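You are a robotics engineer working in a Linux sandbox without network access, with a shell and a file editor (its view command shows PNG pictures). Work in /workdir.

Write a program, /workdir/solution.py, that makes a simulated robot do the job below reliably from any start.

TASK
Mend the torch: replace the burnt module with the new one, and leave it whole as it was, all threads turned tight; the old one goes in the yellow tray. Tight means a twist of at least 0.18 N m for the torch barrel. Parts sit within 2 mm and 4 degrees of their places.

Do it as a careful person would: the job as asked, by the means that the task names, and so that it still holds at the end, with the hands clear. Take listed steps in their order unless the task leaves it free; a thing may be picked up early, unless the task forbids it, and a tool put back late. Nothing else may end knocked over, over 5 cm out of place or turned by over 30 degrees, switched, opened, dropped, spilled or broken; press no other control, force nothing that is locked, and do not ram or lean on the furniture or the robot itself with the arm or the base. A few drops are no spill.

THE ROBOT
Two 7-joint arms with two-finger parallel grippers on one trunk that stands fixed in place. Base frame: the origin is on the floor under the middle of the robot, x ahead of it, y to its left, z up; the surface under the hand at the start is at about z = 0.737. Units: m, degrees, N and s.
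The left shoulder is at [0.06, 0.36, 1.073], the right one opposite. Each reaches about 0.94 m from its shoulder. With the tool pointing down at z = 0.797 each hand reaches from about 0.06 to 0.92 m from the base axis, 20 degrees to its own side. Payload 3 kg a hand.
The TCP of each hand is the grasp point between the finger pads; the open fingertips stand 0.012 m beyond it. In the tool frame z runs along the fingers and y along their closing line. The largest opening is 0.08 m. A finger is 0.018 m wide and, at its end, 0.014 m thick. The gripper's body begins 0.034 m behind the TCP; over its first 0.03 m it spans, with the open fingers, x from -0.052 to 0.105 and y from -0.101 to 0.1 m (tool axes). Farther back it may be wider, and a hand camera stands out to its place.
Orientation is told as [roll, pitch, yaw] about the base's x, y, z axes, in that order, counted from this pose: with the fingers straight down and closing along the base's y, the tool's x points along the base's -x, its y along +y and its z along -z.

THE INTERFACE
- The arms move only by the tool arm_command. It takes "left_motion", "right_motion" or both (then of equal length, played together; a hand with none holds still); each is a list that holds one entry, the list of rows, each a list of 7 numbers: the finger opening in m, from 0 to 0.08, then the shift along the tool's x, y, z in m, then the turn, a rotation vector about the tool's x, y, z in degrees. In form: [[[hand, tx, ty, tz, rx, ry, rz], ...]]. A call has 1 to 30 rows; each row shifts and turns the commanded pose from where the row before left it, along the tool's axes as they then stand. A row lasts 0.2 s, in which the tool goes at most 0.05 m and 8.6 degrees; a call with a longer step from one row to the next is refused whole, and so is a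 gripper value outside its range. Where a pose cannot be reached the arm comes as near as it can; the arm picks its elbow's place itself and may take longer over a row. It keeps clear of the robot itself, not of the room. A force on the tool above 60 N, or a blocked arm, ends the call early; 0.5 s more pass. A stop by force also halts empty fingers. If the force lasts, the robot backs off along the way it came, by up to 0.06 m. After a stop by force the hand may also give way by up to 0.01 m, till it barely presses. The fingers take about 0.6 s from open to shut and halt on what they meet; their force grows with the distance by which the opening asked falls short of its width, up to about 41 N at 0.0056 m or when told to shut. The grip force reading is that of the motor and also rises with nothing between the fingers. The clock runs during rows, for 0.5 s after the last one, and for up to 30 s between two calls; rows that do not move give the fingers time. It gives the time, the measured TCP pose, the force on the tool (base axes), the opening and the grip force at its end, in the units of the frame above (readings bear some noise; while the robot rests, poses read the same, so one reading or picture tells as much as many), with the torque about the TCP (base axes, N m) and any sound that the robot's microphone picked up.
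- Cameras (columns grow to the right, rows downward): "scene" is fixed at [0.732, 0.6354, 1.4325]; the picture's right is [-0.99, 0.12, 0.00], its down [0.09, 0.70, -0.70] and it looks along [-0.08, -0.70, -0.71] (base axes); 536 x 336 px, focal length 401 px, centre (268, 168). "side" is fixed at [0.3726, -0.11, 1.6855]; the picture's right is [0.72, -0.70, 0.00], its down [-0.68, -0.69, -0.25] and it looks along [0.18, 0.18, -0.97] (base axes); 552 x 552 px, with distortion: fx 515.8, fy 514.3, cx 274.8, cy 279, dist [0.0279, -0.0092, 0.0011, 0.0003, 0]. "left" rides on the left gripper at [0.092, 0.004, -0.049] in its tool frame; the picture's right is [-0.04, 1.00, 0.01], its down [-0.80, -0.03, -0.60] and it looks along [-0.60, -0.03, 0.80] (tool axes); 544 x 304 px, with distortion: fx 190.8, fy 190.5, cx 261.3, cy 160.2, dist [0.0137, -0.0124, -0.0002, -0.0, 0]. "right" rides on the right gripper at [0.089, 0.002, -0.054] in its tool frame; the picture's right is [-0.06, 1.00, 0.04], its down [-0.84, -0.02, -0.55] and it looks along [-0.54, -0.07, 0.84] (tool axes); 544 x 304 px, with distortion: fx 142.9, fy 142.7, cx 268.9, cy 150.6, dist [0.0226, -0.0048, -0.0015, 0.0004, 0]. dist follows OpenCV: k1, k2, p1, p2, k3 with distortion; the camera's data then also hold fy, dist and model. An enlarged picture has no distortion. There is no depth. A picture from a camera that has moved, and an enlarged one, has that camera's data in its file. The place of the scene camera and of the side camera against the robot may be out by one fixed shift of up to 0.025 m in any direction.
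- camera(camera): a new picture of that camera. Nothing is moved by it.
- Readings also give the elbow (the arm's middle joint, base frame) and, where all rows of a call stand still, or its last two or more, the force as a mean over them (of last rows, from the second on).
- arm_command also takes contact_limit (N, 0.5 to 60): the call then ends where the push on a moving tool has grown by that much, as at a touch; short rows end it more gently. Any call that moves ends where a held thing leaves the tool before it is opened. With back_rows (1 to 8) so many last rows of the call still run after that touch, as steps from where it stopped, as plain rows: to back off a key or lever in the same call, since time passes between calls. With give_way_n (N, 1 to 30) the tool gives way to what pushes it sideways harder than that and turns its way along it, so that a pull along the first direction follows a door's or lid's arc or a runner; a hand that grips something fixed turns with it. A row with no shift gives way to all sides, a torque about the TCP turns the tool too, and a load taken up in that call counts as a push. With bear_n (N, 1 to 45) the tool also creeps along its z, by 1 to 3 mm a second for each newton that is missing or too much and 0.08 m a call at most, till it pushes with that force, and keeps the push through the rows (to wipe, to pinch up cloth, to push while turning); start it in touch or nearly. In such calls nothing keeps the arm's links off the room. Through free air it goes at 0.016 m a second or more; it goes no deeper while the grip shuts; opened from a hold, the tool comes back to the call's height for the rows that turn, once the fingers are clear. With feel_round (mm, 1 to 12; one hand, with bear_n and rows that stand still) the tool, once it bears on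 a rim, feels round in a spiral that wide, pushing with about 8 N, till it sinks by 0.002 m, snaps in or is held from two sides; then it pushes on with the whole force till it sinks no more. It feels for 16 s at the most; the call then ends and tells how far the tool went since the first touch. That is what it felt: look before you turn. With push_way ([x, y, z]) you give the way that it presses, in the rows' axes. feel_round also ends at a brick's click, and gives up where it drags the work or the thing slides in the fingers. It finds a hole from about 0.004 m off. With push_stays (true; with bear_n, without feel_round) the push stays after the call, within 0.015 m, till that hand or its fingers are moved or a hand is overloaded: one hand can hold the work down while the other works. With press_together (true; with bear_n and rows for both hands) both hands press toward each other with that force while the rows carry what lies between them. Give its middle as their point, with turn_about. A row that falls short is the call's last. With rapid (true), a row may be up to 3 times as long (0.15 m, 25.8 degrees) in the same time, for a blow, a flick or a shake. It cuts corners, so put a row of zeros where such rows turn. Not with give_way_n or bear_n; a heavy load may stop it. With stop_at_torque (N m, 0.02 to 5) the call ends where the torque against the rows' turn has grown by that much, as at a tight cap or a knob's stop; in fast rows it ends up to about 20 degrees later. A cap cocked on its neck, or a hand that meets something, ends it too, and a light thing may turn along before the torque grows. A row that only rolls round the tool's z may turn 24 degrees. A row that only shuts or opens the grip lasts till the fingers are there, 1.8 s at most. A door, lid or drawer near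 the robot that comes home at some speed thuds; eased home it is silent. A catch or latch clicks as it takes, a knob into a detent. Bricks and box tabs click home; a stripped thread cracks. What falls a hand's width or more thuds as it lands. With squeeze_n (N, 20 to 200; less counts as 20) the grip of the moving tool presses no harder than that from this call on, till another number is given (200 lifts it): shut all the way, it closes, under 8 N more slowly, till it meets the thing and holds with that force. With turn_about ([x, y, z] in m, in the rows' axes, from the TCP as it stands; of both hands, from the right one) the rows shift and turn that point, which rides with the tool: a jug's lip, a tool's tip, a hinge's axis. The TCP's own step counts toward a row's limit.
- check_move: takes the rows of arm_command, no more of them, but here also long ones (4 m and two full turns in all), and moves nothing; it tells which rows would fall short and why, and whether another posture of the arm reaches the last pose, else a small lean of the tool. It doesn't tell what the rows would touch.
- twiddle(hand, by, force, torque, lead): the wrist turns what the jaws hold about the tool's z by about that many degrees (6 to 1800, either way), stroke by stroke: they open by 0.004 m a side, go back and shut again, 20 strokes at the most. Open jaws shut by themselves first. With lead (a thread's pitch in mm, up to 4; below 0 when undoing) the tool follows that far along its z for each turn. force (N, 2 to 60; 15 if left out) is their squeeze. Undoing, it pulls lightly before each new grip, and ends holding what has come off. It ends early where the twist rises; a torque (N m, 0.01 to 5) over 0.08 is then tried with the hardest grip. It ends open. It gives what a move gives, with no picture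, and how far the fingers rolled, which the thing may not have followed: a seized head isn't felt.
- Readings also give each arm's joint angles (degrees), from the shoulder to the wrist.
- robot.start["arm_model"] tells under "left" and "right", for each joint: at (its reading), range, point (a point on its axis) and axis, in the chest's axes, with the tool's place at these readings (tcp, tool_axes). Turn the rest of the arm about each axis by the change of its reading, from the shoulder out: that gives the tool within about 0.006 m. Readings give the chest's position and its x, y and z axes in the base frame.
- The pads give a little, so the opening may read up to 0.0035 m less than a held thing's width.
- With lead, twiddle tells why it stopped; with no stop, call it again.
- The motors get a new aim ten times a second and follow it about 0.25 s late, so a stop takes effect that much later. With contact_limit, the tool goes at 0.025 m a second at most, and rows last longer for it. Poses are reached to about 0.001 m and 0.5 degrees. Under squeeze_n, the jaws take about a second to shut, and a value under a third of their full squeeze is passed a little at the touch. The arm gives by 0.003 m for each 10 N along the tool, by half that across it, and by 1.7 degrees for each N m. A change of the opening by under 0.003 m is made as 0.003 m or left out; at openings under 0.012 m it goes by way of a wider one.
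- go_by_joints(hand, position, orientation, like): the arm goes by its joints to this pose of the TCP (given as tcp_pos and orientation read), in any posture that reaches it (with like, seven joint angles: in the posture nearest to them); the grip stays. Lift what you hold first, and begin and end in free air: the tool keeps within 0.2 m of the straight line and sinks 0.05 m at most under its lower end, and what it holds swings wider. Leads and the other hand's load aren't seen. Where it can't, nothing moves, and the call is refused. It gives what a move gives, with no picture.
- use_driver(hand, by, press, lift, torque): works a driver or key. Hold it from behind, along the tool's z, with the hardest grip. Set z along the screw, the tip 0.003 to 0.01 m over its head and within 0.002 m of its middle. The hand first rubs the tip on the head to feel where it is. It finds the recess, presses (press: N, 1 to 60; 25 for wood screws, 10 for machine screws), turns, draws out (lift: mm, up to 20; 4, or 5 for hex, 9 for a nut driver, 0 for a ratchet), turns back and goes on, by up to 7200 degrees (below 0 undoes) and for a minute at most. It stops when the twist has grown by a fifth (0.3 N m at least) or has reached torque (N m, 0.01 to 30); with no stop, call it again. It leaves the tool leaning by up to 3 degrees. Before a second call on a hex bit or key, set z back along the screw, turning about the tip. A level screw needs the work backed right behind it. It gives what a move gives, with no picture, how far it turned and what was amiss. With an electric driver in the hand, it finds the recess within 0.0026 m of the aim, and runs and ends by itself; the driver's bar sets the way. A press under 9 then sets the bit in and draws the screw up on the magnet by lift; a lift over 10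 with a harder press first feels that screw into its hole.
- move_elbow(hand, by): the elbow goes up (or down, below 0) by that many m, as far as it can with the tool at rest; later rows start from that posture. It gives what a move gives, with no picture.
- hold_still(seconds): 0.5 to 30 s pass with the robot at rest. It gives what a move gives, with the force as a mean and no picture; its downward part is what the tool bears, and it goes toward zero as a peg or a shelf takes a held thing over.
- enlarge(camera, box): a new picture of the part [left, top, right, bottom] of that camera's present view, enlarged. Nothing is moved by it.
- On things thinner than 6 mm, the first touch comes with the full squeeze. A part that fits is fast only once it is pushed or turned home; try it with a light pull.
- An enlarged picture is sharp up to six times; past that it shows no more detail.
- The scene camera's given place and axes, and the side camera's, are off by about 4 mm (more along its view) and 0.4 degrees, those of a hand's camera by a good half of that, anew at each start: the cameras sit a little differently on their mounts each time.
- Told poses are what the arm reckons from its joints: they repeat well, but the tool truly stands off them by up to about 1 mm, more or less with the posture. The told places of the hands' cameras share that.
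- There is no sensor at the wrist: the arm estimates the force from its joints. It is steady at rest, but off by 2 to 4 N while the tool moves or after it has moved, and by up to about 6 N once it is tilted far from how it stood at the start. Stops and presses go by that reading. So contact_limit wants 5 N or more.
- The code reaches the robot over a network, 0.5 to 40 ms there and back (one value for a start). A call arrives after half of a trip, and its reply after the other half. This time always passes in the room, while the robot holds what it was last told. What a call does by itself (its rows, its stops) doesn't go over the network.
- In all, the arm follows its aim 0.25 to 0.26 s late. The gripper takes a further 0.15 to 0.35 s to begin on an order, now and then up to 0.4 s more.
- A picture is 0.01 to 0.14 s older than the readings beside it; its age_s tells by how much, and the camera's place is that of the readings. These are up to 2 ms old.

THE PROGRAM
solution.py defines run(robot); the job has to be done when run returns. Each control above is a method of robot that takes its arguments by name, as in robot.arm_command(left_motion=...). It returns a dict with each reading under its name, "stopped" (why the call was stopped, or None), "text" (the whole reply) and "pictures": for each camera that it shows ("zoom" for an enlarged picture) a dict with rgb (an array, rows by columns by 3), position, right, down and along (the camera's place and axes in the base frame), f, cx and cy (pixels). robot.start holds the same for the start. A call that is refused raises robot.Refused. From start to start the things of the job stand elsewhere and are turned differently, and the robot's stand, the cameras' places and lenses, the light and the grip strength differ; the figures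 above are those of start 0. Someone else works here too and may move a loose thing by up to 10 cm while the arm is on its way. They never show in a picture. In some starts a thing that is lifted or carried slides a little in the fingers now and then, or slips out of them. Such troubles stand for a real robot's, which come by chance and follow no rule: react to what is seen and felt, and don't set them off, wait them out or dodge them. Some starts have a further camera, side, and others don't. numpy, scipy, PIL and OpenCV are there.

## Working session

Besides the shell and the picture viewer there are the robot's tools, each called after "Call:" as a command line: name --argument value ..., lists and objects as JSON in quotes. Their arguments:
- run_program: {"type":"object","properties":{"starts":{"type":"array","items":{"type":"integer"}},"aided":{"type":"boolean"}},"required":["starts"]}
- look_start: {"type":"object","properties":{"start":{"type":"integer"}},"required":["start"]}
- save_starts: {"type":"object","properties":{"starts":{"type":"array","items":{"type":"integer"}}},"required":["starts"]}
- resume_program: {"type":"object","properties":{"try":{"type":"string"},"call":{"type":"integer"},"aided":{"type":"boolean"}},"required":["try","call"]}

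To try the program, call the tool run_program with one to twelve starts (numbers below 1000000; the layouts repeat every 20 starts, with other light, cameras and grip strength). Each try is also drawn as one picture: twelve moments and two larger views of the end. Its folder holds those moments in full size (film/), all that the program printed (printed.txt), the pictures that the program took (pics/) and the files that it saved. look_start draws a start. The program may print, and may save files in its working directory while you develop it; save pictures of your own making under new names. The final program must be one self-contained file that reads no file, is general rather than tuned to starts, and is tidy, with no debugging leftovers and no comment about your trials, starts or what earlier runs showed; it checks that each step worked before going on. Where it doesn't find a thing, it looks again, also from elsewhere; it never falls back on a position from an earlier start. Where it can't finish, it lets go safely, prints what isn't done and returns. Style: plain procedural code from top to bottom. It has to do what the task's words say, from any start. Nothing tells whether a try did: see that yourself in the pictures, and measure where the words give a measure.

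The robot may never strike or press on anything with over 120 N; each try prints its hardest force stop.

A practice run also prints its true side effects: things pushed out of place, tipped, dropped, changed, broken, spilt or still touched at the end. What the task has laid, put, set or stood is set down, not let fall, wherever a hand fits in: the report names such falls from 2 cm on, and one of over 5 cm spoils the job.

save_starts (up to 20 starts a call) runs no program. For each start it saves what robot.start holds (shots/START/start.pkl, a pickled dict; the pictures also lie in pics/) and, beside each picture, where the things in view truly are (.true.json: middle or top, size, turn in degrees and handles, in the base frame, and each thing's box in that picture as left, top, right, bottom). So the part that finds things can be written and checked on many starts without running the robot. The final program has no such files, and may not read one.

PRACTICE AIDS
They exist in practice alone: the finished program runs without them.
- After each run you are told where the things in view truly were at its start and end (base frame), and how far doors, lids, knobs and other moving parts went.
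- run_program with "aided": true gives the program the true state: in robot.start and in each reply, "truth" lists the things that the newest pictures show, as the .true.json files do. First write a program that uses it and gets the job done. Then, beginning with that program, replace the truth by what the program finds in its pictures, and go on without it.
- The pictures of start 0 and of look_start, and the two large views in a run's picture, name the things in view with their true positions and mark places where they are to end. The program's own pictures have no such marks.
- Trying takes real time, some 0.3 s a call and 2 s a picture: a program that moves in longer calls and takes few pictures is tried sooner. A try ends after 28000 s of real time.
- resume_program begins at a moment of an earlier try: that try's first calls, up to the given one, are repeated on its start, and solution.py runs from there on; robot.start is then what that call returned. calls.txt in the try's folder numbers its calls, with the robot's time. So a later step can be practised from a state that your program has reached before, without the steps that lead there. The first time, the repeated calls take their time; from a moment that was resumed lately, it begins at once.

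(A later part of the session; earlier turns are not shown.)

```bash
cd /workdir && python3 -c "
import pickle,json,glob
for i in range(20):
    s=pickle.load(open(f'shots/{i}/start.pkl','rb'))
    print('---',i,s['left_tcp_pos'],s['right_tcp_pos'],s['left_orientation'],s['right_orientation'],{c:(p['rgb'].shape[:2],round(p['f'])) for c,p in s['pictures'].items()})
    seen={}
    for f in glob.glob(f'shots/{i}/pics/*.true.json'):
        t=json.load(open(f))
        L=t if isinstance(t,list) else t.get('things',t)
        for o in L:
            n=o['name'] if isinstance(o,dict) else o
            seen[n]=o if isinstance(o,dict) else L[o]
    for n,o in seen.items():
        if any(w in n for w in ('torch','module','tray')): print('  ',n,{k:v for k,v in o.items() if k not in('name','box')})
    print('   others',[n for n in seen if not any(w in n for w in ('torch','module','tray'))])
"
```

```text
--- 0 [0.5988, 0.3469, 1.0006] [0.6496, -0.2048, 1.0938] [0.0, 0.0, 0.0] [0.0, 0.0, 0.0] {'scene': ((336, 536), 401), 'right': ((304, 544), 143), 'left': ((304, 544), 191), 'side': ((552, 552), 516)}
   new module {'centre': [0.529, -0.153, 0.751], 'size': [0.03, 0.03, 0.029], 'yaw': -42.0, 'tilt': 0, 'foot_top_z': [0.737, 0.766]}
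   torch reflector {'centre': [0.627, 0.13, 0.817], 'size': [0.043, 0.043, 0.029], 'yaw': -88.0, 'tilt': 0, 'foot_top_z': [0.803, 0.832]}
   torch lens {'centre': [0.627, 0.13, 0.835], 'size': [0.043, 0.043, 0.019], 'yaw': -88.0, 'tilt': 0, 'foot_top_z': [0.825, 0.844]}
   torch barrel {'centre': [0.627, 0.13, 0.814], 'size': [0.058, 0.058, 0.063], 'yaw': 71.0, 'tilt': 0, 'foot_top_z': [0.782, 0.845]}
   yellow tray {'top': [0.636, -0.053, 0.741], 'size': [0.101, 0.073], 'yaw': -92.0}
   others ['tumbler', 'wire', 'red lock peg', 'tea jar', 'thick yellow wire', 'thick grey wire']
--- 1 [0.484, 0.2682, 1.0297] [0.4891, -0.2046, 1.0804] [0.0, 0.0, 0.0] [0.0, 0.0, 0.1] {'scene': ((336, 536), 352), 'right': ((304, 544), 167), 'left': ((304, 544), 157), 'side': ((552, 552), 588)}
   new module {'centre': [0.495, -0.078, 0.753], 'size': [0.029, 0.029, 0.028], 'yaw': -49.0, 'tilt': 0, 'foot_top_z': [0.739, 0.768]}
   torch reflector {'centre': [0.436, 0.067, 0.818], 'size': [0.043, 0.043, 0.028], 'yaw': -92.0, 'tilt': 0, 'foot_top_z': [0.804, 0.833]}
   torch lens {'centre': [0.436, 0.067, 0.836], 'size': [0.043, 0.043, 0.018], 'yaw': -92.0, 'tilt': 0, 'foot_top_z': [0.827, 0.845]}
   torch barrel {'centre': [0.436, 0.067, 0.814], 'size': [0.057, 0.057, 0.062], 'yaw': -92.0, 'tilt': 0, 'foot_top_z': [0.783, 0.845]}
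   yellow tray {'top': [0.331, 0.05, 0.743], 'size': [0.098, 0.082], 'yaw': 180.0}
   torch case {'centre': [0.436, 0.067, 0.769], 'size': [0.069, 0.056, 0.048], 'yaw': -92.0, 'tilt': 0, 'foot_top_z': [0.745, 0.793]}
   others ['wire', 'red lock peg', 'thick yellow wire', 'thick grey wire']
--- 2 [0.577, 0.289, 1.0717] [0.4909, -0.1524, 1.0879] [0.0, 0.0, -0.1] [0.0, 0.1, 0.0] {'scene': ((336, 536), 462), 'right': ((304, 544), 166), 'left': ((304, 544), 183), 'side': ((552, 552), 617)}
   new module {'centre': [0.462, -0.194, 0.749], 'size': [0.03, 0.03, 0.029], 'yaw': -83.0, 'tilt': 0, 'foot_top_z': [0.734, 0.763]}
   torch reflector {'centre': [0.555, 0.093, 0.815], 'size': [0.043, 0.043, 0.029], 'yaw': -96.0, 'tilt': 0, 'foot_top_z': [0.8, 0.829]}
   torch lens {'centre': [0.555, 0.093, 0.832], 'size': [0.043, 0.043, 0.019], 'yaw': -96.0, 'tilt': 0, 'foot_top_z': [0.823, 0.841]}
   torch barrel {'centre': [0.555, 0.093, 0.81], 'size': [0.058, 0.058, 0.063], 'yaw': -96.0, 'tilt': 0, 'foot_top_z': [0.779, 0.842]}
   burnt module {'centre': [0.555, 0.093, 0.795], 'size': [0.03, 0.03, 0.029], 'yaw': -96.0, 'tilt': 0, 'foot_top_z': [0.781, 0.81]}
   yellow tray {'top': [0.433, 0.061, 0.738], 'size': [0.105, 0.079], 'yaw': -137.0}
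   torch case {'centre': [0.555, 0.093, 0.765], 'size': [0.07, 0.057, 0.048], 'yaw': -96.0, 'tilt': 0, 'foot_top_z': [0.741, 0.789]}
   others ['plastic cup', 'tea jar', 'wire', 'red lock peg', 'thick yellow wire', 'flat brown box lid flap']
--- 3 [0.601, 0.2551, 1.0418] [0.6079, -0.2434, 1.0567] [0.0, 0.0, 0.0] [0.0, 0.0, 0.0] {'scene': ((336, 536), 462), 'right': ((304, 544), 180), 'left': ((304, 544), 167), 'side': ((552, 552), 712)}
   new module {'centre': [0.508, -0.08, 0.748], 'size': [0.028, 0.028, 0.027], 'yaw': 92.0, 'tilt': 0, 'foot_top_z': [0.734, 0.761]}
   torch reflector {'centre': [0.516, 0.059, 0.809], 'size': [0.041, 0.041, 0.027], 'yaw': -90.0, 'tilt': 0, 'foot_top_z': [0.796, 0.823]}
   torch lens {'centre': [0.516, 0.059, 0.826], 'size': [0.041, 0.041, 0.017], 'yaw': -90.0, 'tilt': 0, 'foot_top_z': [0.817, 0.835]}
   torch barrel {'centre': [0.516, 0.059, 0.805], 'size': [0.054, 0.054, 0.059], 'yaw': -90.0, 'tilt': 0, 'foot_top_z': [0.776, 0.835]}
   burnt module {'centre': [0.516, 0.059, 0.791], 'size': [0.028, 0.028, 0.027], 'yaw': -90.0, 'tilt': 0, 'foot_top_z': [0.778, 0.805]}
   yellow tray {'centre': [0.41, 0.055, 0.744], 'size': [0.109, 0.082, 0.021], 'yaw': 113.0, 'tilt': 0, 'foot_top_z': [0.734, 0.755]}
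   torch case {'centre': [0.516, 0.059, 0.763], 'size': [0.066, 0.054, 0.045], 'yaw': -90.0, 'tilt': 0, 'foot_top_z': [0.74, 0.785]}
   others ['tumbler', 'tea jar', 'leaflet', 'flat brown box lid flap', 'flat brown box right lid wing', 'flat brown box lid', 'flat brown box left lid wing', 'flat brown box right back ear']
--- 4 [0.5683, 0.1435, 1.0691] [0.5683, -0.3637, 1.0573] [0.1, 0.0, 0.0] [0.0, 0.0, 0.1] {'scene': ((336, 536), 356), 'right': ((304, 544), 169), 'left': ((304, 544), 201), 'side': ((552, 552), 609)}
   new module {'centre': [0.39, -0.236, 0.744], 'size': [0.027, 0.027, 0.026], 'yaw': -28.0, 'tilt': 0, 'foot_top_z': [0.731, 0.757]}
   torch reflector {'centre': [0.463, 0.007, 0.804], 'size': [0.039, 0.039, 0.026], 'yaw': -97.0, 'tilt': 0, 'foot_top_z': [0.79, 0.817]}
   torch lens {'centre': [0.463, 0.007, 0.819], 'size': [0.039, 0.039, 0.017], 'yaw': -97.0, 'tilt': 0, 'foot_top_z': [0.811, 0.828]}
   torch barrel {'centre': [0.463, 0.007, 0.8], 'size': [0.052, 0.052, 0.057], 'yaw': -97.0, 'tilt': 0, 'foot_top_z': [0.771, 0.828]}
   yellow tray {'top': [0.354, -0.073, 0.735], 'size': [0.105, 0.076], 'yaw': 146.0}
   torch case {'centre': [0.463, 0.007, 0.758], 'size': [0.064, 0.052, 0.044], 'yaw': -97.0, 'tilt': 0, 'foot_top_z': [0.736, 0.78]}
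   others ['leaflet', 'tea jar', 'flat brown box right lid wing', 'flat brown box lid flap', 'tumbler', 'flat brown box lid', 'wire', 'flat brown box right back ear']
--- 5 [0.4575, 0.364, 1.0095] [0.5089, -0.1014, 1.0508] [0.0, 0.0, -0.1] [0.0, 0.0, 0.0] {'scene': ((336, 536), 417), 'right': ((304, 544), 138), 'left': ((304, 544), 163), 'side': ((552, 552), 635)}
   new module {'centre': [0.388, 0.141, 0.76], 'size': [0.029, 0.029, 0.028], 'yaw': -121.0, 'tilt': 0, 'foot_top_z': [0.746, 0.774]}
   torch reflector {'centre': [0.493, 0.186, 0.824], 'size': [0.042, 0.042, 0.028], 'yaw': -86.0, 'tilt': 0, 'foot_top_z': [0.81, 0.837]}
   torch lens {'centre': [0.493, 0.186, 0.84], 'size': [0.042, 0.042, 0.018], 'yaw': -86.0, 'tilt': 0, 'foot_top_z': [0.831, 0.849]}
   torch barrel {'centre': [0.493, 0.186, 0.819], 'size': [0.056, 0.056, 0.061], 'yaw': -86.0, 'tilt': 0, 'foot_top_z': [0.789, 0.85]}
   burnt module {'centre': [0.493, 0.186, 0.805], 'size': [0.029, 0.029, 0.028], 'yaw': -86.0, 'tilt': 0, 'foot_top_z': [0.791, 0.819]}
   yellow tray {'centre': [0.492, -0.012, 0.757], 'size': [0.111, 0.088, 0.022], 'yaw': -113.0, 'tilt': 0, 'foot_top_z': [0.746, 0.768]}
   torch case {'centre': [0.493, 0.186, 0.775], 'size': [0.067, 0.055, 0.047], 'yaw': -86.0, 'tilt': 0, 'foot_top_z': [0.752, 0.799]}
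   others ['tumbler', 'wire', 'red lock peg', 'thick yellow wire', 'flat brown box lid flap']
--- 6 [0.5644, 0.2465, 1.0732] [0.5593, -0.24, 1.0686] [0.0, 0.0, 0.0] [0.0, 0.0, 0.0] {'scene': ((336, 536), 339), 'right': ((304, 544), 200), 'left': ((304, 544), 172), 'side': ((552, 552), 614)}
   new module {'centre': [0.47, -0.047, 0.744], 'size': [0.027, 0.027, 0.026], 'yaw': 2.0, 'tilt': 0, 'foot_top_z': [0.73, 0.757]}
   torch reflector {'centre': [0.519, 0.051, 0.803], 'size': [0.039, 0.039, 0.026], 'yaw': -84.0, 'tilt': 0, 'foot_top_z': [0.79, 0.816]}
   torch lens {'centre': [0.519, 0.051, 0.819], 'size': [0.039, 0.039, 0.017], 'yaw': -84.0, 'tilt': 0, 'foot_top_z': [0.811, 0.827]}
   torch barrel {'centre': [0.519, 0.051, 0.799], 'size': [0.052, 0.052, 0.057], 'yaw': -84.0, 'tilt': 0, 'foot_top_z': [0.771, 0.828]}
   yellow tray {'centre': [0.402, -0.124, 0.741], 'size': [0.104, 0.085, 0.021], 'yaw': 11.0, 'tilt': 0, 'foot_top_z': [0.73, 0.752]}
   torch case {'centre': [0.519, 0.051, 0.758], 'size': [0.063, 0.052, 0.044], 'yaw': -84.0, 'tilt': 0, 'foot_top_z': [0.736, 0.78]}
   others ['tumbler', 'flat brown box lid flap', 'wire', 'leaflet', 'flat brown box lid', 'red lock peg']
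--- 7 [0.5552, 0.2774, 1.037] [0.5197, -0.2202, 1.0705] [0.0, 0.0, 0.0] [0.0, 0.0, 0.0] {'scene': ((336, 536), 376), 'right': ((304, 544), 162), 'left': ((304, 544), 152), 'side': ((552, 552), 752)}
   new module {'centre': [0.644, -0.107, 0.762], 'size': [0.031, 0.031, 0.029], 'yaw': 35.0, 'tilt': 0, 'foot_top_z': [0.747, 0.776]}
   torch reflector {'centre': [0.684, 0.092, 0.829], 'size': [0.044, 0.044, 0.029], 'yaw': -97.0, 'tilt': 0, 'foot_top_z': [0.814, 0.844]}
   torch lens {'centre': [0.684, 0.091, 0.847], 'size': [0.044, 0.044, 0.019], 'yaw': -97.0, 'tilt': 0, 'foot_top_z': [0.837, 0.856]}
   torch barrel {'centre': [0.684, 0.091, 0.824], 'size': [0.059, 0.059, 0.064], 'yaw': -97.0, 'tilt': 0, 'foot_top_z': [0.792, 0.857]}
   burnt module {'centre': [0.684, 0.092, 0.809], 'size': [0.031, 0.031, 0.029], 'yaw': -97.0, 'tilt': 0, 'foot_top_z': [0.794, 0.824]}
   yellow tray {'centre': [0.554, -0.093, 0.758], 'size': [0.111, 0.08, 0.022], 'yaw': 86.0, 'tilt': 0, 'foot_top_z': [0.747, 0.769]}
   torch case {'centre': [0.684, 0.091, 0.778], 'size': [0.072, 0.058, 0.049], 'yaw': -97.0, 'tilt': 0, 'foot_top_z': [0.753, 0.803]}
   others ['tumbler', 'wire', 'red lock peg', 'flat brown box lid flap', 'thick yellow wire', 'flat brown box left lid wing']
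--- 8 [0.4988, 0.2613, 1.0996] [0.5122, -0.1849, 1.0479] [0.0, 0.0, 0.0] [0.0, 0.1, 0.1] {'scene': ((336, 536), 346), 'right': ((304, 544), 144), 'left': ((304, 544), 156), 'side': ((552, 552), 752)}
   new module {'centre': [0.431, -0.017, 0.76], 'size': [0.028, 0.028, 0.027], 'yaw': 180.0, 'tilt': 0, 'foot_top_z': [0.747, 0.774]}
   torch reflector {'centre': [0.442, 0.073, 0.823], 'size': [0.041, 0.041, 0.027], 'yaw': -89.0, 'tilt': 0, 'foot_top_z': [0.809, 0.837]}
   torch lens {'centre': [0.442, 0.073, 0.84], 'size': [0.041, 0.041, 0.018], 'yaw': -89.0, 'tilt': 0, 'foot_top_z': [0.831, 0.848]}
   torch barrel {'centre': [0.442, 0.073, 0.819], 'size': [0.055, 0.055, 0.06], 'yaw': -89.0, 'tilt': 0, 'foot_top_z': [0.789, 0.849]}
   burnt module {'centre': [0.442, 0.073, 0.804], 'size': [0.028, 0.028, 0.027], 'yaw': -89.0, 'tilt': 0, 'foot_top_z': [0.791, 0.818]}
   yellow tray {'centre': [0.327, -0.071, 0.757], 'size': [0.106, 0.089, 0.021], 'yaw': -44.0, 'tilt': 0, 'foot_top_z': [0.747, 0.768]}
   torch case {'centre': [0.442, 0.073, 0.776], 'size': [0.066, 0.054, 0.046], 'yaw': -89.0, 'tilt': 0, 'foot_top_z': [0.753, 0.799]}
   others ['tumbler', 'flat brown box lid flap', 'wire', 'leaflet', 'flat brown box right lid wing', 'flat brown box lid']
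--- 9 [0.4514, 0.2902, 1.0291] [0.6264, -0.2674, 1.0661] [0.0, 0.0, 0.0] [0.0, 0.0, 0.0] {'scene': ((336, 536), 462), 'right': ((304, 544), 153), 'left': ((304, 544), 206), 'side': ((552, 552), 745)}
   new module {'centre': [0.493, 0.013, 0.746], 'size': [0.031, 0.031, 0.03], 'yaw': -25.0, 'tilt': 0, 'foot_top_z': [0.731, 0.761]}
   torch reflector {'centre': [0.583, 0.087, 0.814], 'size': [0.045, 0.045, 0.03], 'yaw': -85.0, 'tilt': 0, 'foot_top_z': [0.799, 0.829]}
   torch lens {'centre': [0.583, 0.087, 0.832], 'size': [0.045, 0.045, 0.019], 'yaw': -85.0, 'tilt': 0, 'foot_top_z': [0.823, 0.842]}
   torch barrel {'centre': [0.583, 0.087, 0.811], 'size': [0.06, 0.06, 0.065], 'yaw': 176.0, 'tilt': 0, 'foot_top_z': [0.779, 0.844]}
   burnt module {'centre': [0.583, 0.087, 0.794], 'size': [0.031, 0.031, 0.03], 'yaw': -85.0, 'tilt': 0, 'foot_top_z': [0.779, 0.809]}
   yellow tray {'top': [0.565, -0.095, 0.735], 'size': [0.102, 0.082], 'yaw': 48.0}
   others ['wire', 'red lock peg', 'tumbler', 'thick yellow wire', 'flat brown box lid flap', 'thick grey wire', 'flat brown box lid', 'thick orange wire']
--- 10 [0.5421, 0.4047, 1.0104] [0.6029, -0.1001, 1.0732] [0.0, 0.0, -0.1] [0.0, -0.1, 0.0] {'scene': ((336, 536), 462), 'right': ((304, 544), 230), 'left': ((304, 544), 154), 'side': ((552, 552), 745)}
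   new module {'centre': [0.567, 0.014, 0.754], 'size': [0.03, 0.03, 0.029], 'yaw': -46.0, 'tilt': 0, 'foot_top_z': [0.739, 0.768]}
   torch reflector {'centre': [0.505, 0.154, 0.821], 'size': [0.044, 0.044, 0.029], 'yaw': -84.0, 'tilt': 0, 'foot_top_z': [0.806, 0.835]}
   torch lens {'centre': [0.505, 0.154, 0.839], 'size': [0.044, 0.044, 0.019], 'yaw': -84.0, 'tilt': 0, 'foot_top_z': [0.829, 0.848]}
   torch barrel {'centre': [0.505, 0.154, 0.816], 'size': [0.059, 0.059, 0.064], 'yaw': -84.0, 'tilt': 0, 'foot_top_z': [0.784, 0.849]}
   burnt module {'centre': [0.505, 0.154, 0.801], 'size': [0.03, 0.03, 0.029], 'yaw': -84.0, 'tilt': 0, 'foot_top_z': [0.786, 0.816]}
   yellow tray {'top': [0.403, 0.05, 0.743], 'size': [0.108, 0.076], 'yaw': 27.0}
   torch case {'centre': [0.505, 0.154, 0.77], 'size': [0.071, 0.058, 0.049], 'yaw': -84.0, 'tilt': 0, 'foot_top_z': [0.745, 0.795]}
   others ['tumbler', 'tea jar', 'red lock peg', 'thick yellow wire', 'thick grey wire', 'leaflet', 'thick orange wire', 'flat brown box lid flap', 'flat brown box right lid wing']
--- 11 [0.5147, 0.3178, 1.0623] [0.4879, -0.1589, 1.0606] [0.0, 0.0, 0.0] [0.0, 0.0, 0.1] {'scene': ((336, 536), 455), 'right': ((304, 544), 188), 'left': ((304, 544), 139), 'side': ((552, 552), 738)}
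   new module {'centre': [0.464, 0.003, 0.746], 'size': [0.031, 0.031, 0.03], 'yaw': -26.0, 'tilt': 0, 'foot_top_z': [0.731, 0.761]}
   torch reflector {'centre': [0.516, 0.079, 0.815], 'size': [0.045, 0.045, 0.03], 'yaw': -84.0, 'tilt': 0, 'foot_top_z': [0.8, 0.83]}
   torch lens {'centre': [0.516, 0.079, 0.833], 'size': [0.045, 0.045, 0.019], 'yaw': -84.0, 'tilt': 0, 'foot_top_z': [0.824, 0.843]}
   torch barrel {'centre': [0.516, 0.079, 0.81], 'size': [0.06, 0.06, 0.066], 'yaw': -84.0, 'tilt': 0, 'foot_top_z': [0.777, 0.843]}
   yellow tray {'centre': [0.381, -0.042, 0.743], 'size': [0.118, 0.087, 0.024], 'yaw': 106.0, 'tilt': 0, 'foot_top_z': [0.731, 0.754]}
   others ['wire', 'red lock peg', 'thick yellow wire', 'thick grey wire', 'leaflet', 'flat brown box lid flap']
--- 12 [0.6562, 0.2206, 0.9866] [0.6425, -0.2526, 1.0676] [0.0, 0.0, -0.1] [0.0, 0.0, 0.0] {'scene': ((336, 536), 309), 'right': ((304, 544), 161), 'left': ((304, 544), 164), 'side': ((552, 552), 738)}
   new module {'centre': [0.288, 0.059, 0.745], 'size': [0.027, 0.027, 0.026], 'yaw': 120.0, 'tilt': 0, 'foot_top_z': [0.732, 0.758]}
   torch reflector {'centre': [0.445, 0.007, 0.805], 'size': [0.039, 0.039, 0.026], 'yaw': -90.0, 'tilt': 0, 'foot_top_z': [0.792, 0.818]}
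   torch lens {'centre': [0.445, 0.007, 0.821], 'size': [0.039, 0.039, 0.017], 'yaw': -90.0, 'tilt': 0, 'foot_top_z': [0.813, 0.829]}
   torch barrel {'centre': [0.445, 0.007, 0.801], 'size': [0.052, 0.052, 0.057], 'yaw': -90.0, 'tilt': 0, 'foot_top_z': [0.773, 0.83]}
   yellow tray {'centre': [0.492, -0.102, 0.744], 'size': [0.112, 0.086, 0.024], 'yaw': -175.0, 'tilt': 0, 'foot_top_z': [0.732, 0.756]}
   torch case {'centre': [0.445, 0.007, 0.76], 'size': [0.063, 0.052, 0.044], 'yaw': -90.0, 'tilt': 0, 'foot_top_z': [0.738, 0.782]}
   others ['green tea tin', 'leaflet', 'red lock peg', 'thick yellow wire', 'flat brown box right lid wing', 'flat brown box lid flap', 'thick grey wire', 'thick orange wire', 'thick black wire']
--- 13 [0.5899, 0.2636, 1.0451] [0.5126, -0.1989, 1.0896] [0.0, 0.0, 0.0] [0.0, 0.0, 0.1] {'scene': ((336, 536), 462), 'right': ((304, 544), 150), 'left': ((304, 544), 178), 'side': ((552, 552), 624)}
   new module {'centre': [0.316, -0.109, 0.762], 'size': [0.031, 0.031, 0.03], 'yaw': 145.0, 'tilt': 0, 'foot_top_z': [0.747, 0.777]}
   torch reflector {'centre': [0.44, 0.043, 0.831], 'size': [0.045, 0.045, 0.03], 'yaw': -95.0, 'tilt': 0, 'foot_top_z': [0.816, 0.846]}
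   torch lens {'centre': [0.44, 0.043, 0.849], 'size': [0.045, 0.045, 0.019], 'yaw': -95.0, 'tilt': 0, 'foot_top_z': [0.84, 0.859]}
   torch barrel {'centre': [0.44, 0.043, 0.827], 'size': [0.06, 0.06, 0.066], 'yaw': -95.0, 'tilt': 0, 'foot_top_z': [0.794, 0.859]}
   burnt module {'centre': [0.44, 0.043, 0.811], 'size': [0.031, 0.031, 0.03], 'yaw': -95.0, 'tilt': 0, 'foot_top_z': [0.796, 0.826]}
   yellow tray {'centre': [0.442, -0.125, 0.759], 'size': [0.104, 0.088, 0.023], 'yaw': 131.0, 'tilt': 0, 'foot_top_z': [0.747, 0.77]}
   torch case {'centre': [0.44, 0.043, 0.779], 'size': [0.073, 0.06, 0.05], 'yaw': -95.0, 'tilt': 0, 'foot_top_z': [0.754, 0.804]}
   others ['leaflet', 'red lock peg', 'flat brown box lid flap', 'flat brown box right lid wing', 'flat brown box lid']
--- 14 [0.5649, 0.3253, 1.002] [0.5499, -0.149, 1.062] [0.0, 0.0, 0.0] [0.0, 0.1, -0.1] {'scene': ((336, 536), 404), 'right': ((304, 544), 167), 'left': ((304, 544), 156), 'side': ((552, 552), 750)}
   new module {'centre': [0.552, -0.092, 0.746], 'size': [0.027, 0.027, 0.026], 'yaw': -45.0, 'tilt': 0, 'foot_top_z': [0.733, 0.76]}
   torch reflector {'centre': [0.534, 0.093, 0.807], 'size': [0.04, 0.04, 0.026], 'yaw': -87.0, 'tilt': 0, 'foot_top_z': [0.793, 0.82]}
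   torch lens {'centre': [0.534, 0.093, 0.823], 'size': [0.04, 0.04, 0.017], 'yaw': -87.0, 'tilt': 0, 'foot_top_z': [0.814, 0.831]}
   torch barrel {'centre': [0.534, 0.093, 0.803], 'size': [0.053, 0.053, 0.058], 'yaw': -87.0, 'tilt': 0, 'foot_top_z': [0.774, 0.832]}
   yellow tray {'top': [0.48, -0.084, 0.737], 'size': [0.102, 0.074], 'yaw': 83.0}
   others ['green tea tin', 'wire', 'red lock peg', 'thick yellow wire', 'thick grey wire']
--- 15 [0.4786, 0.3591, 1.0308] [0.4068, -0.0528, 1.0916] [0.0, 0.0, -0.1] [0.0, 0.0, 0.0] {'scene': ((336, 536), 462), 'right': ((304, 544), 234), 'left': ((304, 544), 169), 'side': ((552, 552), 738)}
   new module {'centre': [0.538, 0.248, 0.751], 'size': [0.027, 0.027, 0.026], 'yaw': -160.0, 'tilt': 0, 'foot_top_z': [0.738, 0.764]}
   torch reflector {'centre': [0.51, 0.138, 0.81], 'size': [0.039, 0.039, 0.026], 'yaw': -84.0, 'tilt': 0, 'foot_top_z': [0.797, 0.823]}
   torch lens {'centre': [0.51, 0.138, 0.826], 'size': [0.039, 0.039, 0.017], 'yaw': -84.0, 'tilt': 0, 'foot_top_z': [0.818, 0.835]}
   torch barrel {'centre': [0.51, 0.138, 0.808], 'size': [0.052, 0.052, 0.057], 'yaw': 171.0, 'tilt': 0, 'foot_top_z': [0.779, 0.836]}
   yellow tray {'top': [0.386, -0.057, 0.741], 'size': [0.097, 0.071], 'yaw': 99.0}
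   others ['wire', 'red lock peg', 'thick yellow wire', 'thick grey wire']
--- 16 [0.5141, 0.3462, 1.065] [0.4947, -0.1499, 1.0915] [0.0, 0.0, 0.1] [0.0, 0.0, 0.0] {'scene': ((336, 536), 462), 'right': ((304, 544), 145), 'left': ((304, 544), 157), 'side': ((552, 552), 738)}
   new module {'centre': [0.344, -0.067, 0.757], 'size': [0.027, 0.027, 0.026], 'yaw': 161.0, 'tilt': 0, 'foot_top_z': [0.744, 0.77]}
   torch reflector {'centre': [0.442, 0.077, 0.817], 'size': [0.039, 0.039, 0.026], 'yaw': -89.0, 'tilt': 0, 'foot_top_z': [0.804, 0.83]}
   torch lens {'centre': [0.442, 0.077, 0.833], 'size': [0.039, 0.039, 0.017], 'yaw': -89.0, 'tilt': 0, 'foot_top_z': [0.824, 0.841]}
   torch barrel {'centre': [0.442, 0.077, 0.813], 'size': [0.052, 0.052, 0.057], 'yaw': -89.0, 'tilt': 0, 'foot_top_z': [0.785, 0.842]}
   yellow tray {'centre': [0.482, -0.023, 0.755], 'size': [0.11, 0.081, 0.021], 'yaw': 179.0, 'tilt': 0, 'foot_top_z': [0.744, 0.765]}
   others ['tea jar', 'wire', 'red lock peg', 'thick yellow wire', 'leaflet', 'thick grey wire']
--- 17 [0.5215, 0.2201, 0.9974] [0.5806, -0.1594, 0.9976] [0.0, 0.0, 0.0] [0.0, 0.0, 0.0] {'scene': ((336, 536), 462), 'right': ((304, 544), 175), 'left': ((304, 544), 158), 'side': ((552, 552), 752)}
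   new module {'centre': [0.464, 0.151, 0.748], 'size': [0.03, 0.03, 0.029], 'yaw': -140.0, 'tilt': 0, 'foot_top_z': [0.734, 0.763]}
   torch reflector {'centre': [0.448, 0.061, 0.813], 'size': [0.043, 0.043, 0.029], 'yaw': -83.0, 'tilt': 0, 'foot_top_z': [0.799, 0.828]}
   torch lens {'centre': [0.448, 0.061, 0.831], 'size': [0.043, 0.043, 0.018], 'yaw': -83.0, 'tilt': 0, 'foot_top_z': [0.822, 0.84]}
   torch barrel {'centre': [0.448, 0.061, 0.809], 'size': [0.057, 0.057, 0.062], 'yaw': -83.0, 'tilt': 0, 'foot_top_z': [0.778, 0.84]}
   yellow tray {'centre': [0.418, -0.147, 0.744], 'size': [0.106, 0.091, 0.021], 'yaw': 146.0, 'tilt': 0, 'foot_top_z': [0.734, 0.755]}
   torch case {'centre': [0.448, 0.061, 0.764], 'size': [0.069, 0.057, 0.048], 'yaw': -83.0, 'tilt': 0, 'foot_top_z': [0.74, 0.788]}
   others ['tea jar', 'leaflet', 'green vacuum flask', 'flat brown box lid flap', 'flat brown box right lid wing', 'red lock peg', 'thick yellow wire', 'flat brown box lid', 'flat brown box left lid wing']
--- 18 [0.5113, 0.4021, 1.0924] [0.6257, -0.2025, 1.0226] [0.0, 0.0, 0.0] [0.0, 0.0, 0.0] {'scene': ((336, 536), 455), 'right': ((304, 544), 134), 'left': ((304, 544), 195), 'side': ((552, 552), 679)}
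   new module {'centre': [0.36, 0.011, 0.746], 'size': [0.03, 0.03, 0.029], 'yaw': -154.0, 'tilt': 0, 'foot_top_z': [0.732, 0.761]}
   torch reflector {'centre': [0.474, 0.114, 0.813], 'size': [0.043, 0.043, 0.029], 'yaw': -96.0, 'tilt': 0, 'foot_top_z': [0.798, 0.827]}
   torch lens {'centre': [0.474, 0.114, 0.83], 'size': [0.043, 0.043, 0.019], 'yaw': -96.0, 'tilt': 0, 'foot_top_z': [0.821, 0.839]}
   torch barrel {'centre': [0.474, 0.114, 0.809], 'size': [0.058, 0.058, 0.063], 'yaw': 69.0, 'tilt': 0, 'foot_top_z': [0.778, 0.841]}
   burnt module {'centre': [0.474, 0.114, 0.793], 'size': [0.03, 0.03, 0.029], 'yaw': -96.0, 'tilt': 0, 'foot_top_z': [0.778, 0.807]}
   yellow tray {'centre': [0.462, -0.034, 0.743], 'size': [0.117, 0.084, 0.021], 'yaw': -69.0, 'tilt': 0, 'foot_top_z': [0.732, 0.753]}
   others ['wire', 'flat brown box right lid wing', 'red lock peg', 'leaflet', 'thick yellow wire', 'flat brown box lid flap', 'thick grey wire']
--- 19 [0.5202, 0.4364, 1.0056] [0.5385, -0.0951, 1.0247] [0.0, 0.0, 0.0] [0.0, 0.0, 0.0] {'scene': ((336, 536), 353), 'right': ((304, 544), 156), 'left': ((304, 544), 154), 'side': ((552, 552), 752)}
   new module {'centre': [0.563, 0.101, 0.761], 'size': [0.029, 0.029, 0.028], 'yaw': -128.0, 'tilt': 0, 'foot_top_z': [0.747, 0.775]}
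   torch reflector {'centre': [0.505, 0.113, 0.825], 'size': [0.042, 0.042, 0.028], 'yaw': -95.0, 'tilt': 0, 'foot_top_z': [0.811, 0.839]}
   torch lens {'centre': [0.505, 0.113, 0.842], 'size': [0.042, 0.042, 0.018], 'yaw': -95.0, 'tilt': 0, 'foot_top_z': [0.833, 0.851]}
   torch barrel {'centre': [0.505, 0.113, 0.823], 'size': [0.056, 0.056, 0.061], 'yaw': -40.0, 'tilt': 0, 'foot_top_z': [0.792, 0.853]}
   yellow tray {'top': [0.364, 0.063, 0.751], 'size': [0.103, 0.08], 'yaw': -97.0}
   others ['wire', 'tumbler', 'thick yellow wire', 'red lock peg', 'thick grey wire']
```

```bash
mkdir -p /workdir/dev && cd /workdir && cat > dev/mont.py <<'E'
import cv2, numpy as np, sys
def montage(files, cols, out, scale=1.0, labels=None):
    ims=[cv2.imread(f) if isinstance(f,str) else f for f in files]
    h=max(i.shape[0] for i in ims if i is not None); w=max(i.shape[1] for i in ims if i is not None)
    rows=(len(ims)+cols-1)//cols
    M=np.zeros((rows*h,cols*w,3),np.uint8)
    for k,i in enumerate(ims):
        if i is None: continue
        r,c=divmod(k,cols); M[r*h:r*h+i.shape[0],c*w:c*w+i.shape[1]]=i
        if labels: cv2.putText(M,str(labels[k]),(c*w+4,r*h+18),0,0.6,(0,255,255),2)
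    if scale!=1: M=cv2.resize(M,None,fx=scale,fy=scale,interpolation=cv2.INTER_AREA if scale<1 else cv2.INTER_CUBIC)
    cv2.imwrite(out,M)
if __name__=='__main__':
    montage(sys.argv[4:],int(sys.argv[2]),sys.argv[1],float(sys.argv[3]),[f.split('/')[-1][:-4] for f in sys.argv[4:]])
E
python3 -c "
import sys; sys.path.insert(0,'dev')
from mont import *
montage([f'shots/{i}/pics/000_scene.png' for i in range(12)],3,'dev/m_scene.png',1,list(range(12)))
montage([f'shots/{i}/pics/000_side.png' for i in range(12)],4,'dev/m_side.png',0.8,list(range(12)))
"
```

```text
(no output)
```

View /workdir/dev/m_scene.png

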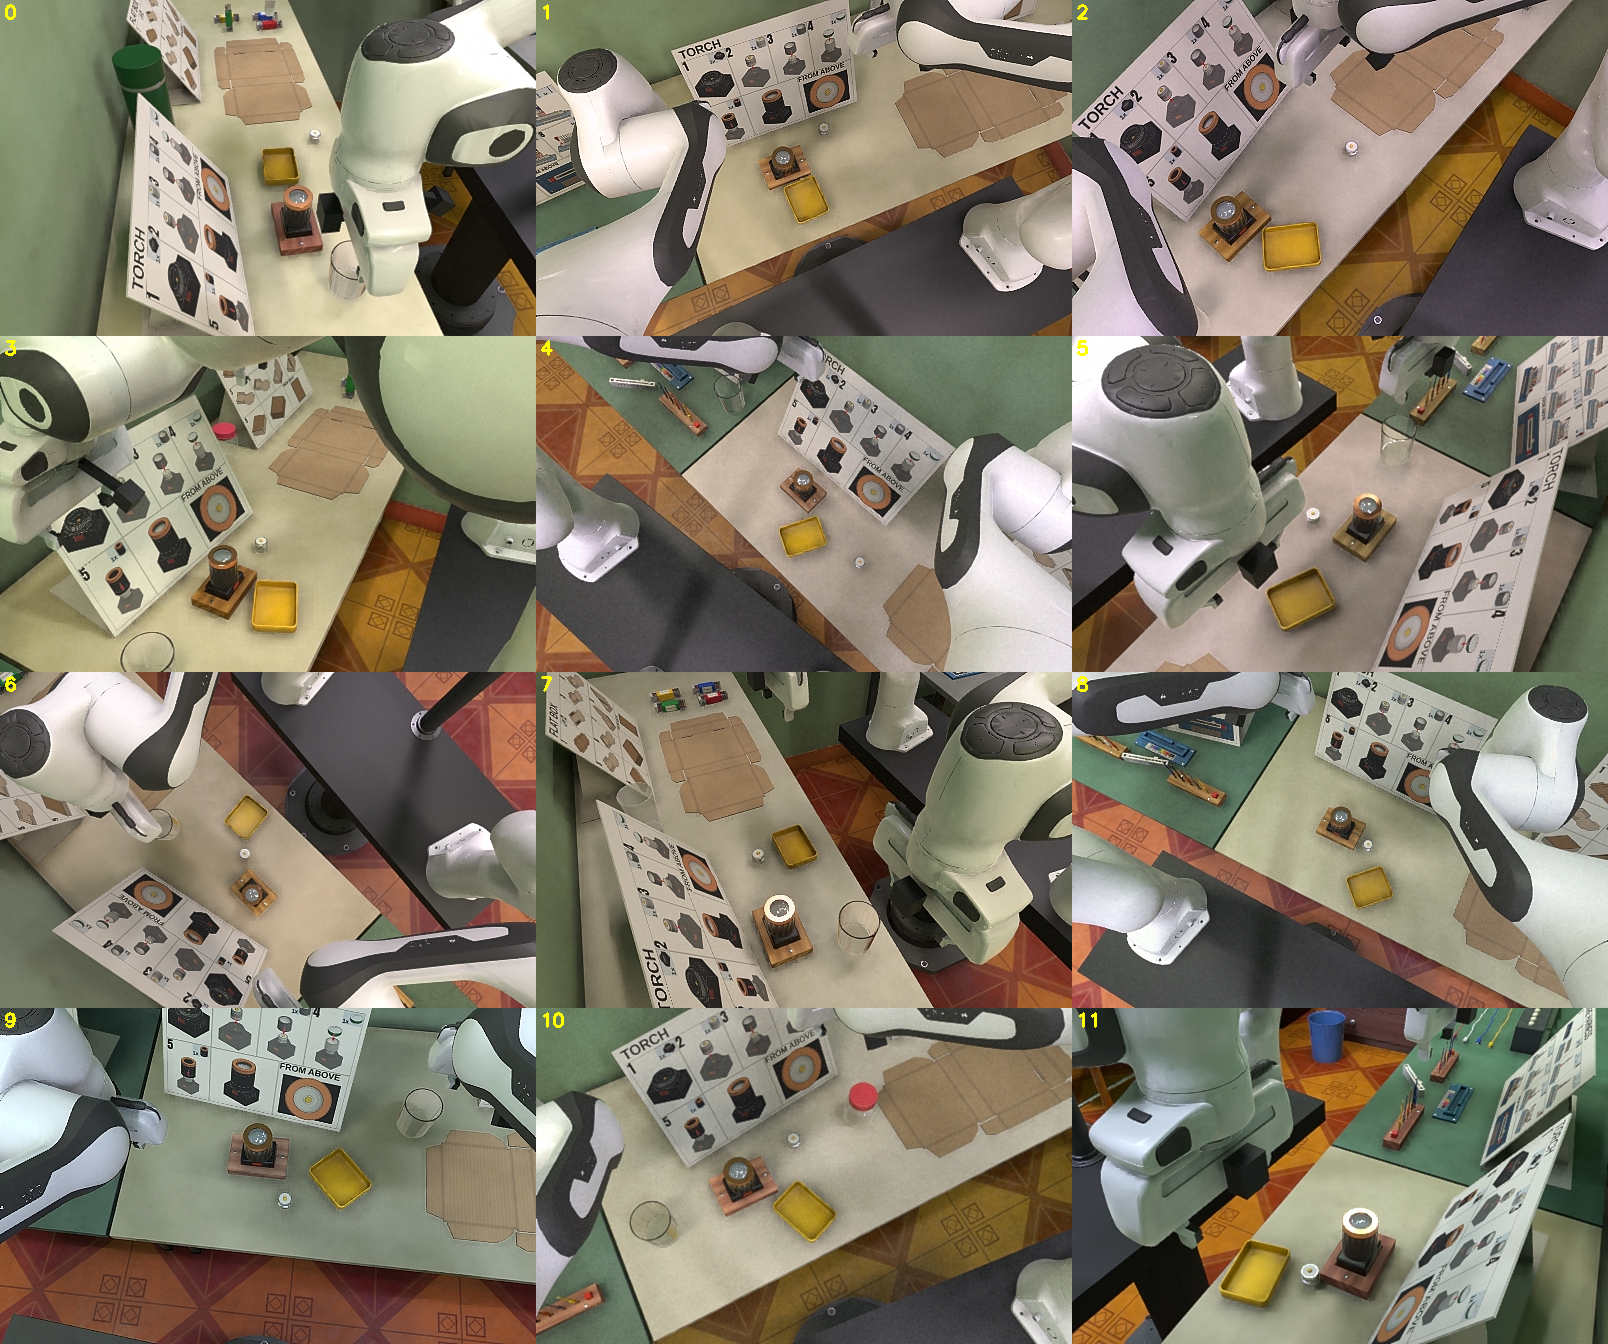

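View /workdir/dev/m_side.png

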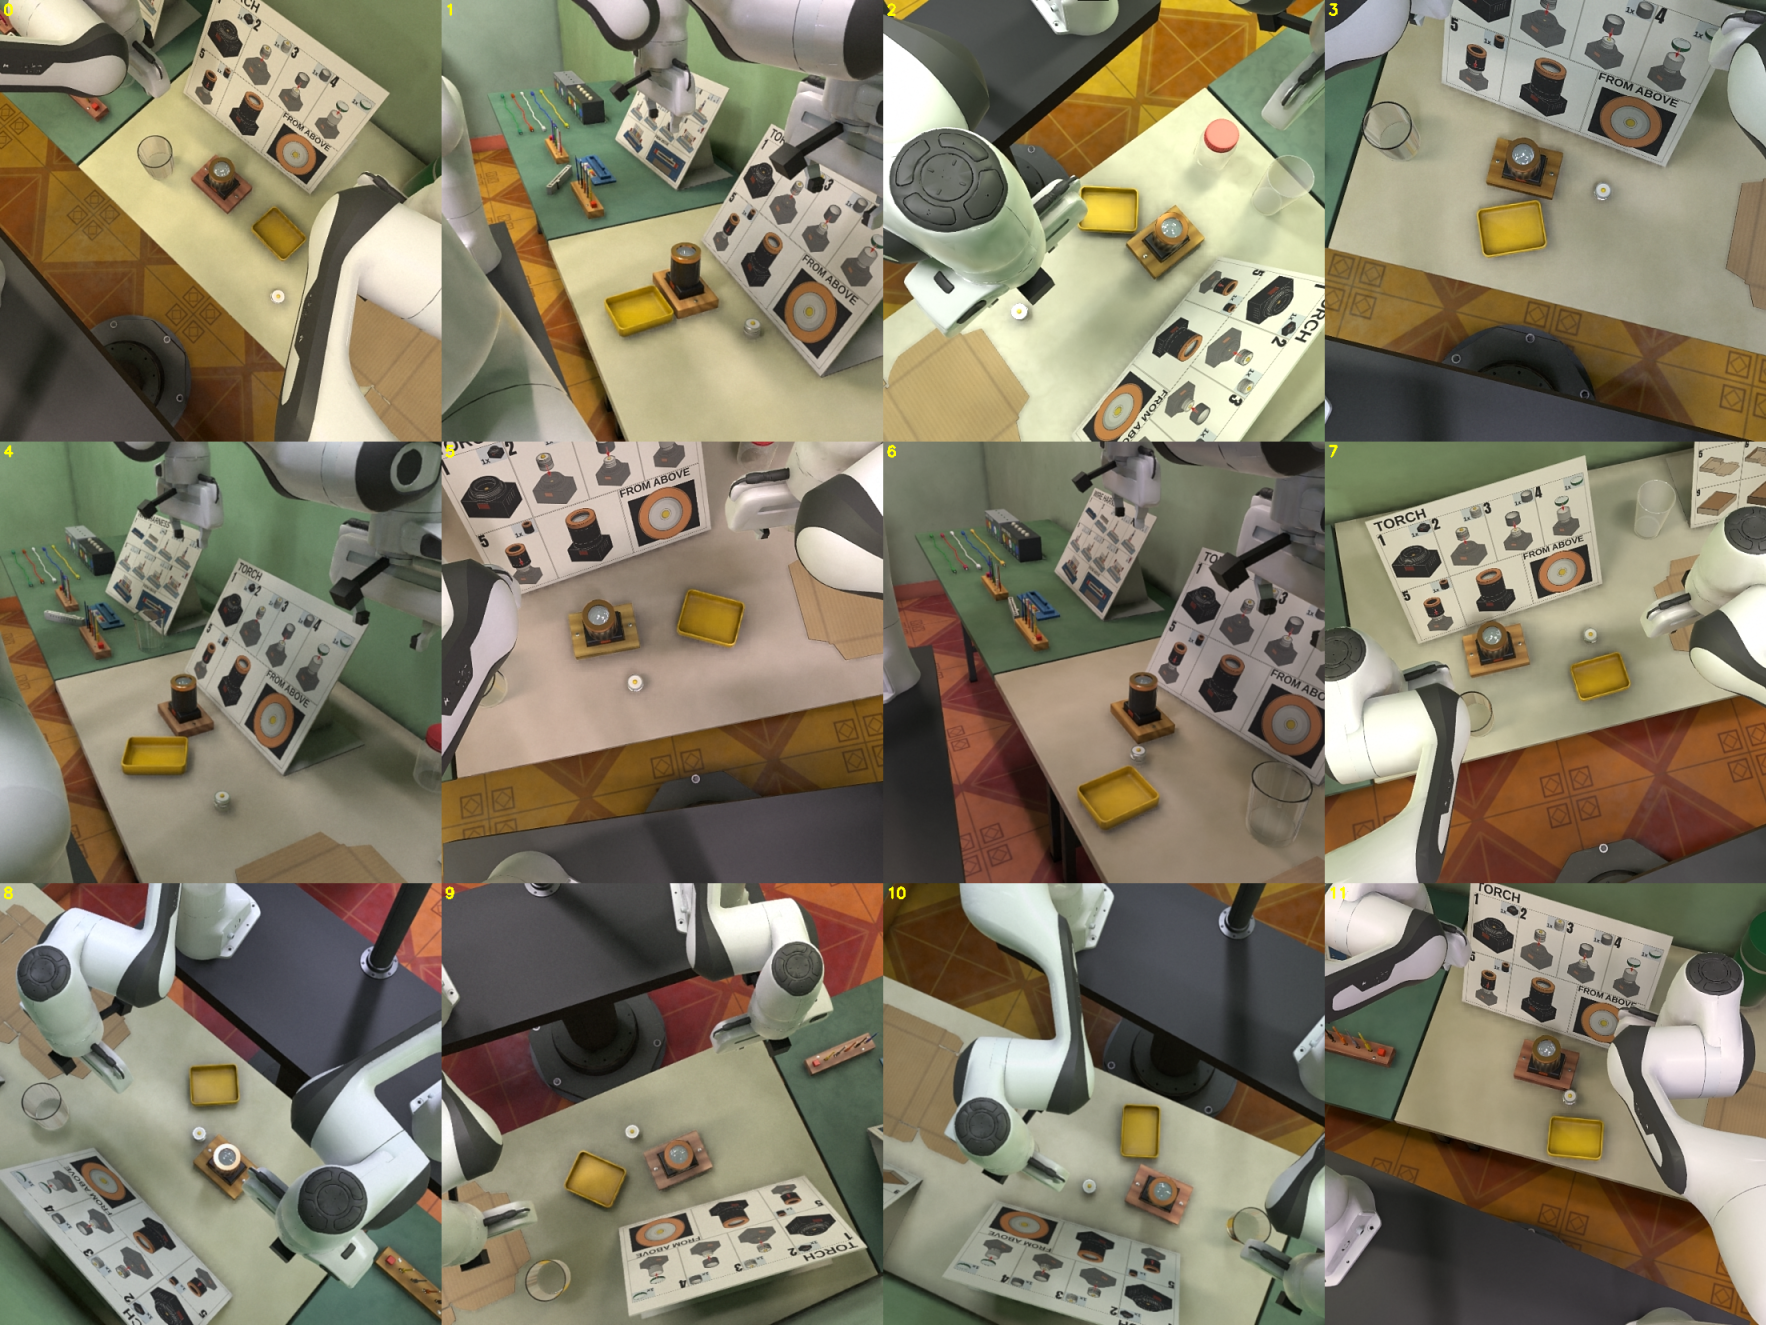

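```bash
cd /workdir && cat > dev/lib0.py <<'E'
import numpy as np, cv2, pickle
from scipy.spatial.transform import Rotation as Rot
R0=np.diag([-1.,1.,-1.])
def rot_of(o): return Rot.from_euler('xyz',o,degrees=True).as_matrix()@R0
def down(yaw,pitch=0,roll=0): return rot_of([roll,pitch,yaw])
S={}
def note(r):
    S['r']=r
    if 'truth' in r and r['truth']:
        T=r['truth']; T=T['things'] if isinstance(T,dict) else T
        for o in T: S.setdefault('truth',{})[o['name']]=o
    return r
def pose(h):
    r=S['r']; return np.array(r[h+'_tcp_pos']),rot_of(r[h+'_orientation'])
def brief(h,tag=''):
    r=S['r']; print(tag,'t',r['clock'],'p',r[h+'_tcp_pos'],'o',r[h+'_orientation'],'F',r[h+'_wrist_force'],'M',r[h+'_moment'],'w',r[h+'_grip_width'],'g',r[h+'_finger_force'],'j',r[h+'_joint angles'],'stop',r['stopped'])
def rows_to(p,R,p1,R1,w,step=0.04,ang=8.0):
    d=np.array(p1)-p; rv=Rot.from_matrix(R.T@R1).as_rotvec()
    n=int(max(1,np.ceil(np.linalg.norm(d)/step),np.ceil(np.degrees(np.linalg.norm(rv))/ang)))
    rows=[]; dR=Rot.from_rotvec(rv/n).as_matrix()
    for k in range(n):
        rows.append([w,*map(float,R.T@d/n),*map(float,np.degrees(rv/n))]); R=R@dR
    return rows
def go(robot,h,p1,R1=None,w=None,step=0.04,ang=8.0,**kw):
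    p,R=pose(h)
    if R1 is None: R1=R
    if w is None: w=S.get('w'+h,0.08)
    S['w'+h]=w
    rows=rows_to(p,R,p1,R1,w,step,ang)
    for i in range(0,len(rows),30):
        r=note(robot.arm_command(**{h+'_motion':[rows[i:i+30]]},**kw))
        if r['stopped']: break
    return r
def cmd(robot,h,rows,**kw):
    S['w'+h]=rows[-1][0]
    return note(robot.arm_command(**{h+'_motion':[rows]},**kw))
def grip(robot,h,w,n=1,**kw): return cmd(robot,h,[[w,0,0,0,0,0,0]]*n,**kw)
def proj(c,P):
    d=np.atleast_2d(P)-c['position']; z=d@c['along']; x=d@c['right']/z; y=d@c['down']/z
    if 'dist' in c:
        k1,k2,p1,p2,k3=c['dist']; r2=x*x+y*y; g=1+k1*r2+k2*r2**2+k3*r2**3
        x,y=x*g+2*p1*x*y+p2*(r2+2*x*x),y*g+p1*(r2+2*y*y)+2*p2*x*y
    return np.stack([c['f']*x+c['cx'],c.get('fy',c['f'])*y+c['cy']],-1)
def save(name,c):
    cv2.imwrite(name+'.png',c['rgb'][:,:,::-1]); pickle.dump(c,open(name+'.pkl','wb'))
def zoom(robot,cam,P,rad,name=None,c=None):
    if c is None: c=note(robot.camera(camera=cam))['pictures'][cam]
    u,v=proj(c,P)[0]; r=rad*c['f']/((np.array(P)-c['position'])@c['along'])
    H,W=c['rgb'].shape[:2]
    box=[int(max(0,u-r)),int(max(0,v-r)),int(min(W,u+r)),int(min(H,v+r))]
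    z=robot.enlarge(camera=cam,box=box)
    z=z['pictures']['zoom']
    print('zoom',name,box,{k:(v if k!='rgb' else v.shape) for k,v in z.items()})
    if name: save(name,z)
    return z
E
cat dev/lib0.py - > solution.py <<'E'
def run(robot):
    note(robot.start)
    print(robot.start['truth'])
    T=S['truth']; b=np.array(T['torch barrel']['centre']); m=np.array(T['new module']['centre'])
    c=robot.start['pictures']['side']
    for i,box in enumerate([[140,0,330,100],[300,0,490,130],[140,40,330,170],[280,70,460,220]]):
        r=robot.enlarge(camera='side',box=box); save(f'leaf{i}',r['pictures']['zoom'])
    print(r.keys(), r['text'])
    zoom(robot,'side',b,0.08,'side_torch',c)
    zoom(robot,'side',m,0.03,'side_mod',c)
    r=go(robot,'left',b+[0,0,0.08],down(0)); print(r['text'], r['pictures'].keys())
    r=robot.camera(camera='left'); print(r.keys(), r['text'])
    zoom(robot,'left',b,0.06,'l_torch')
    r=go(robot,'left',b+[-0.09,0,0.06],down(0,-10)); brief('left')
    zoom(robot,'left',b-[0,0,.02],0.07,'l_torch2')
    r=go(robot,'left',m+[0,0,0.15],down(0)); brief('left')
    r=go(robot,'left',m+[0,0,0.07],down(0)); brief('left')
    zoom(robot,'left',m,0.03,'l_mod')
E
```

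```text
(no output)
```

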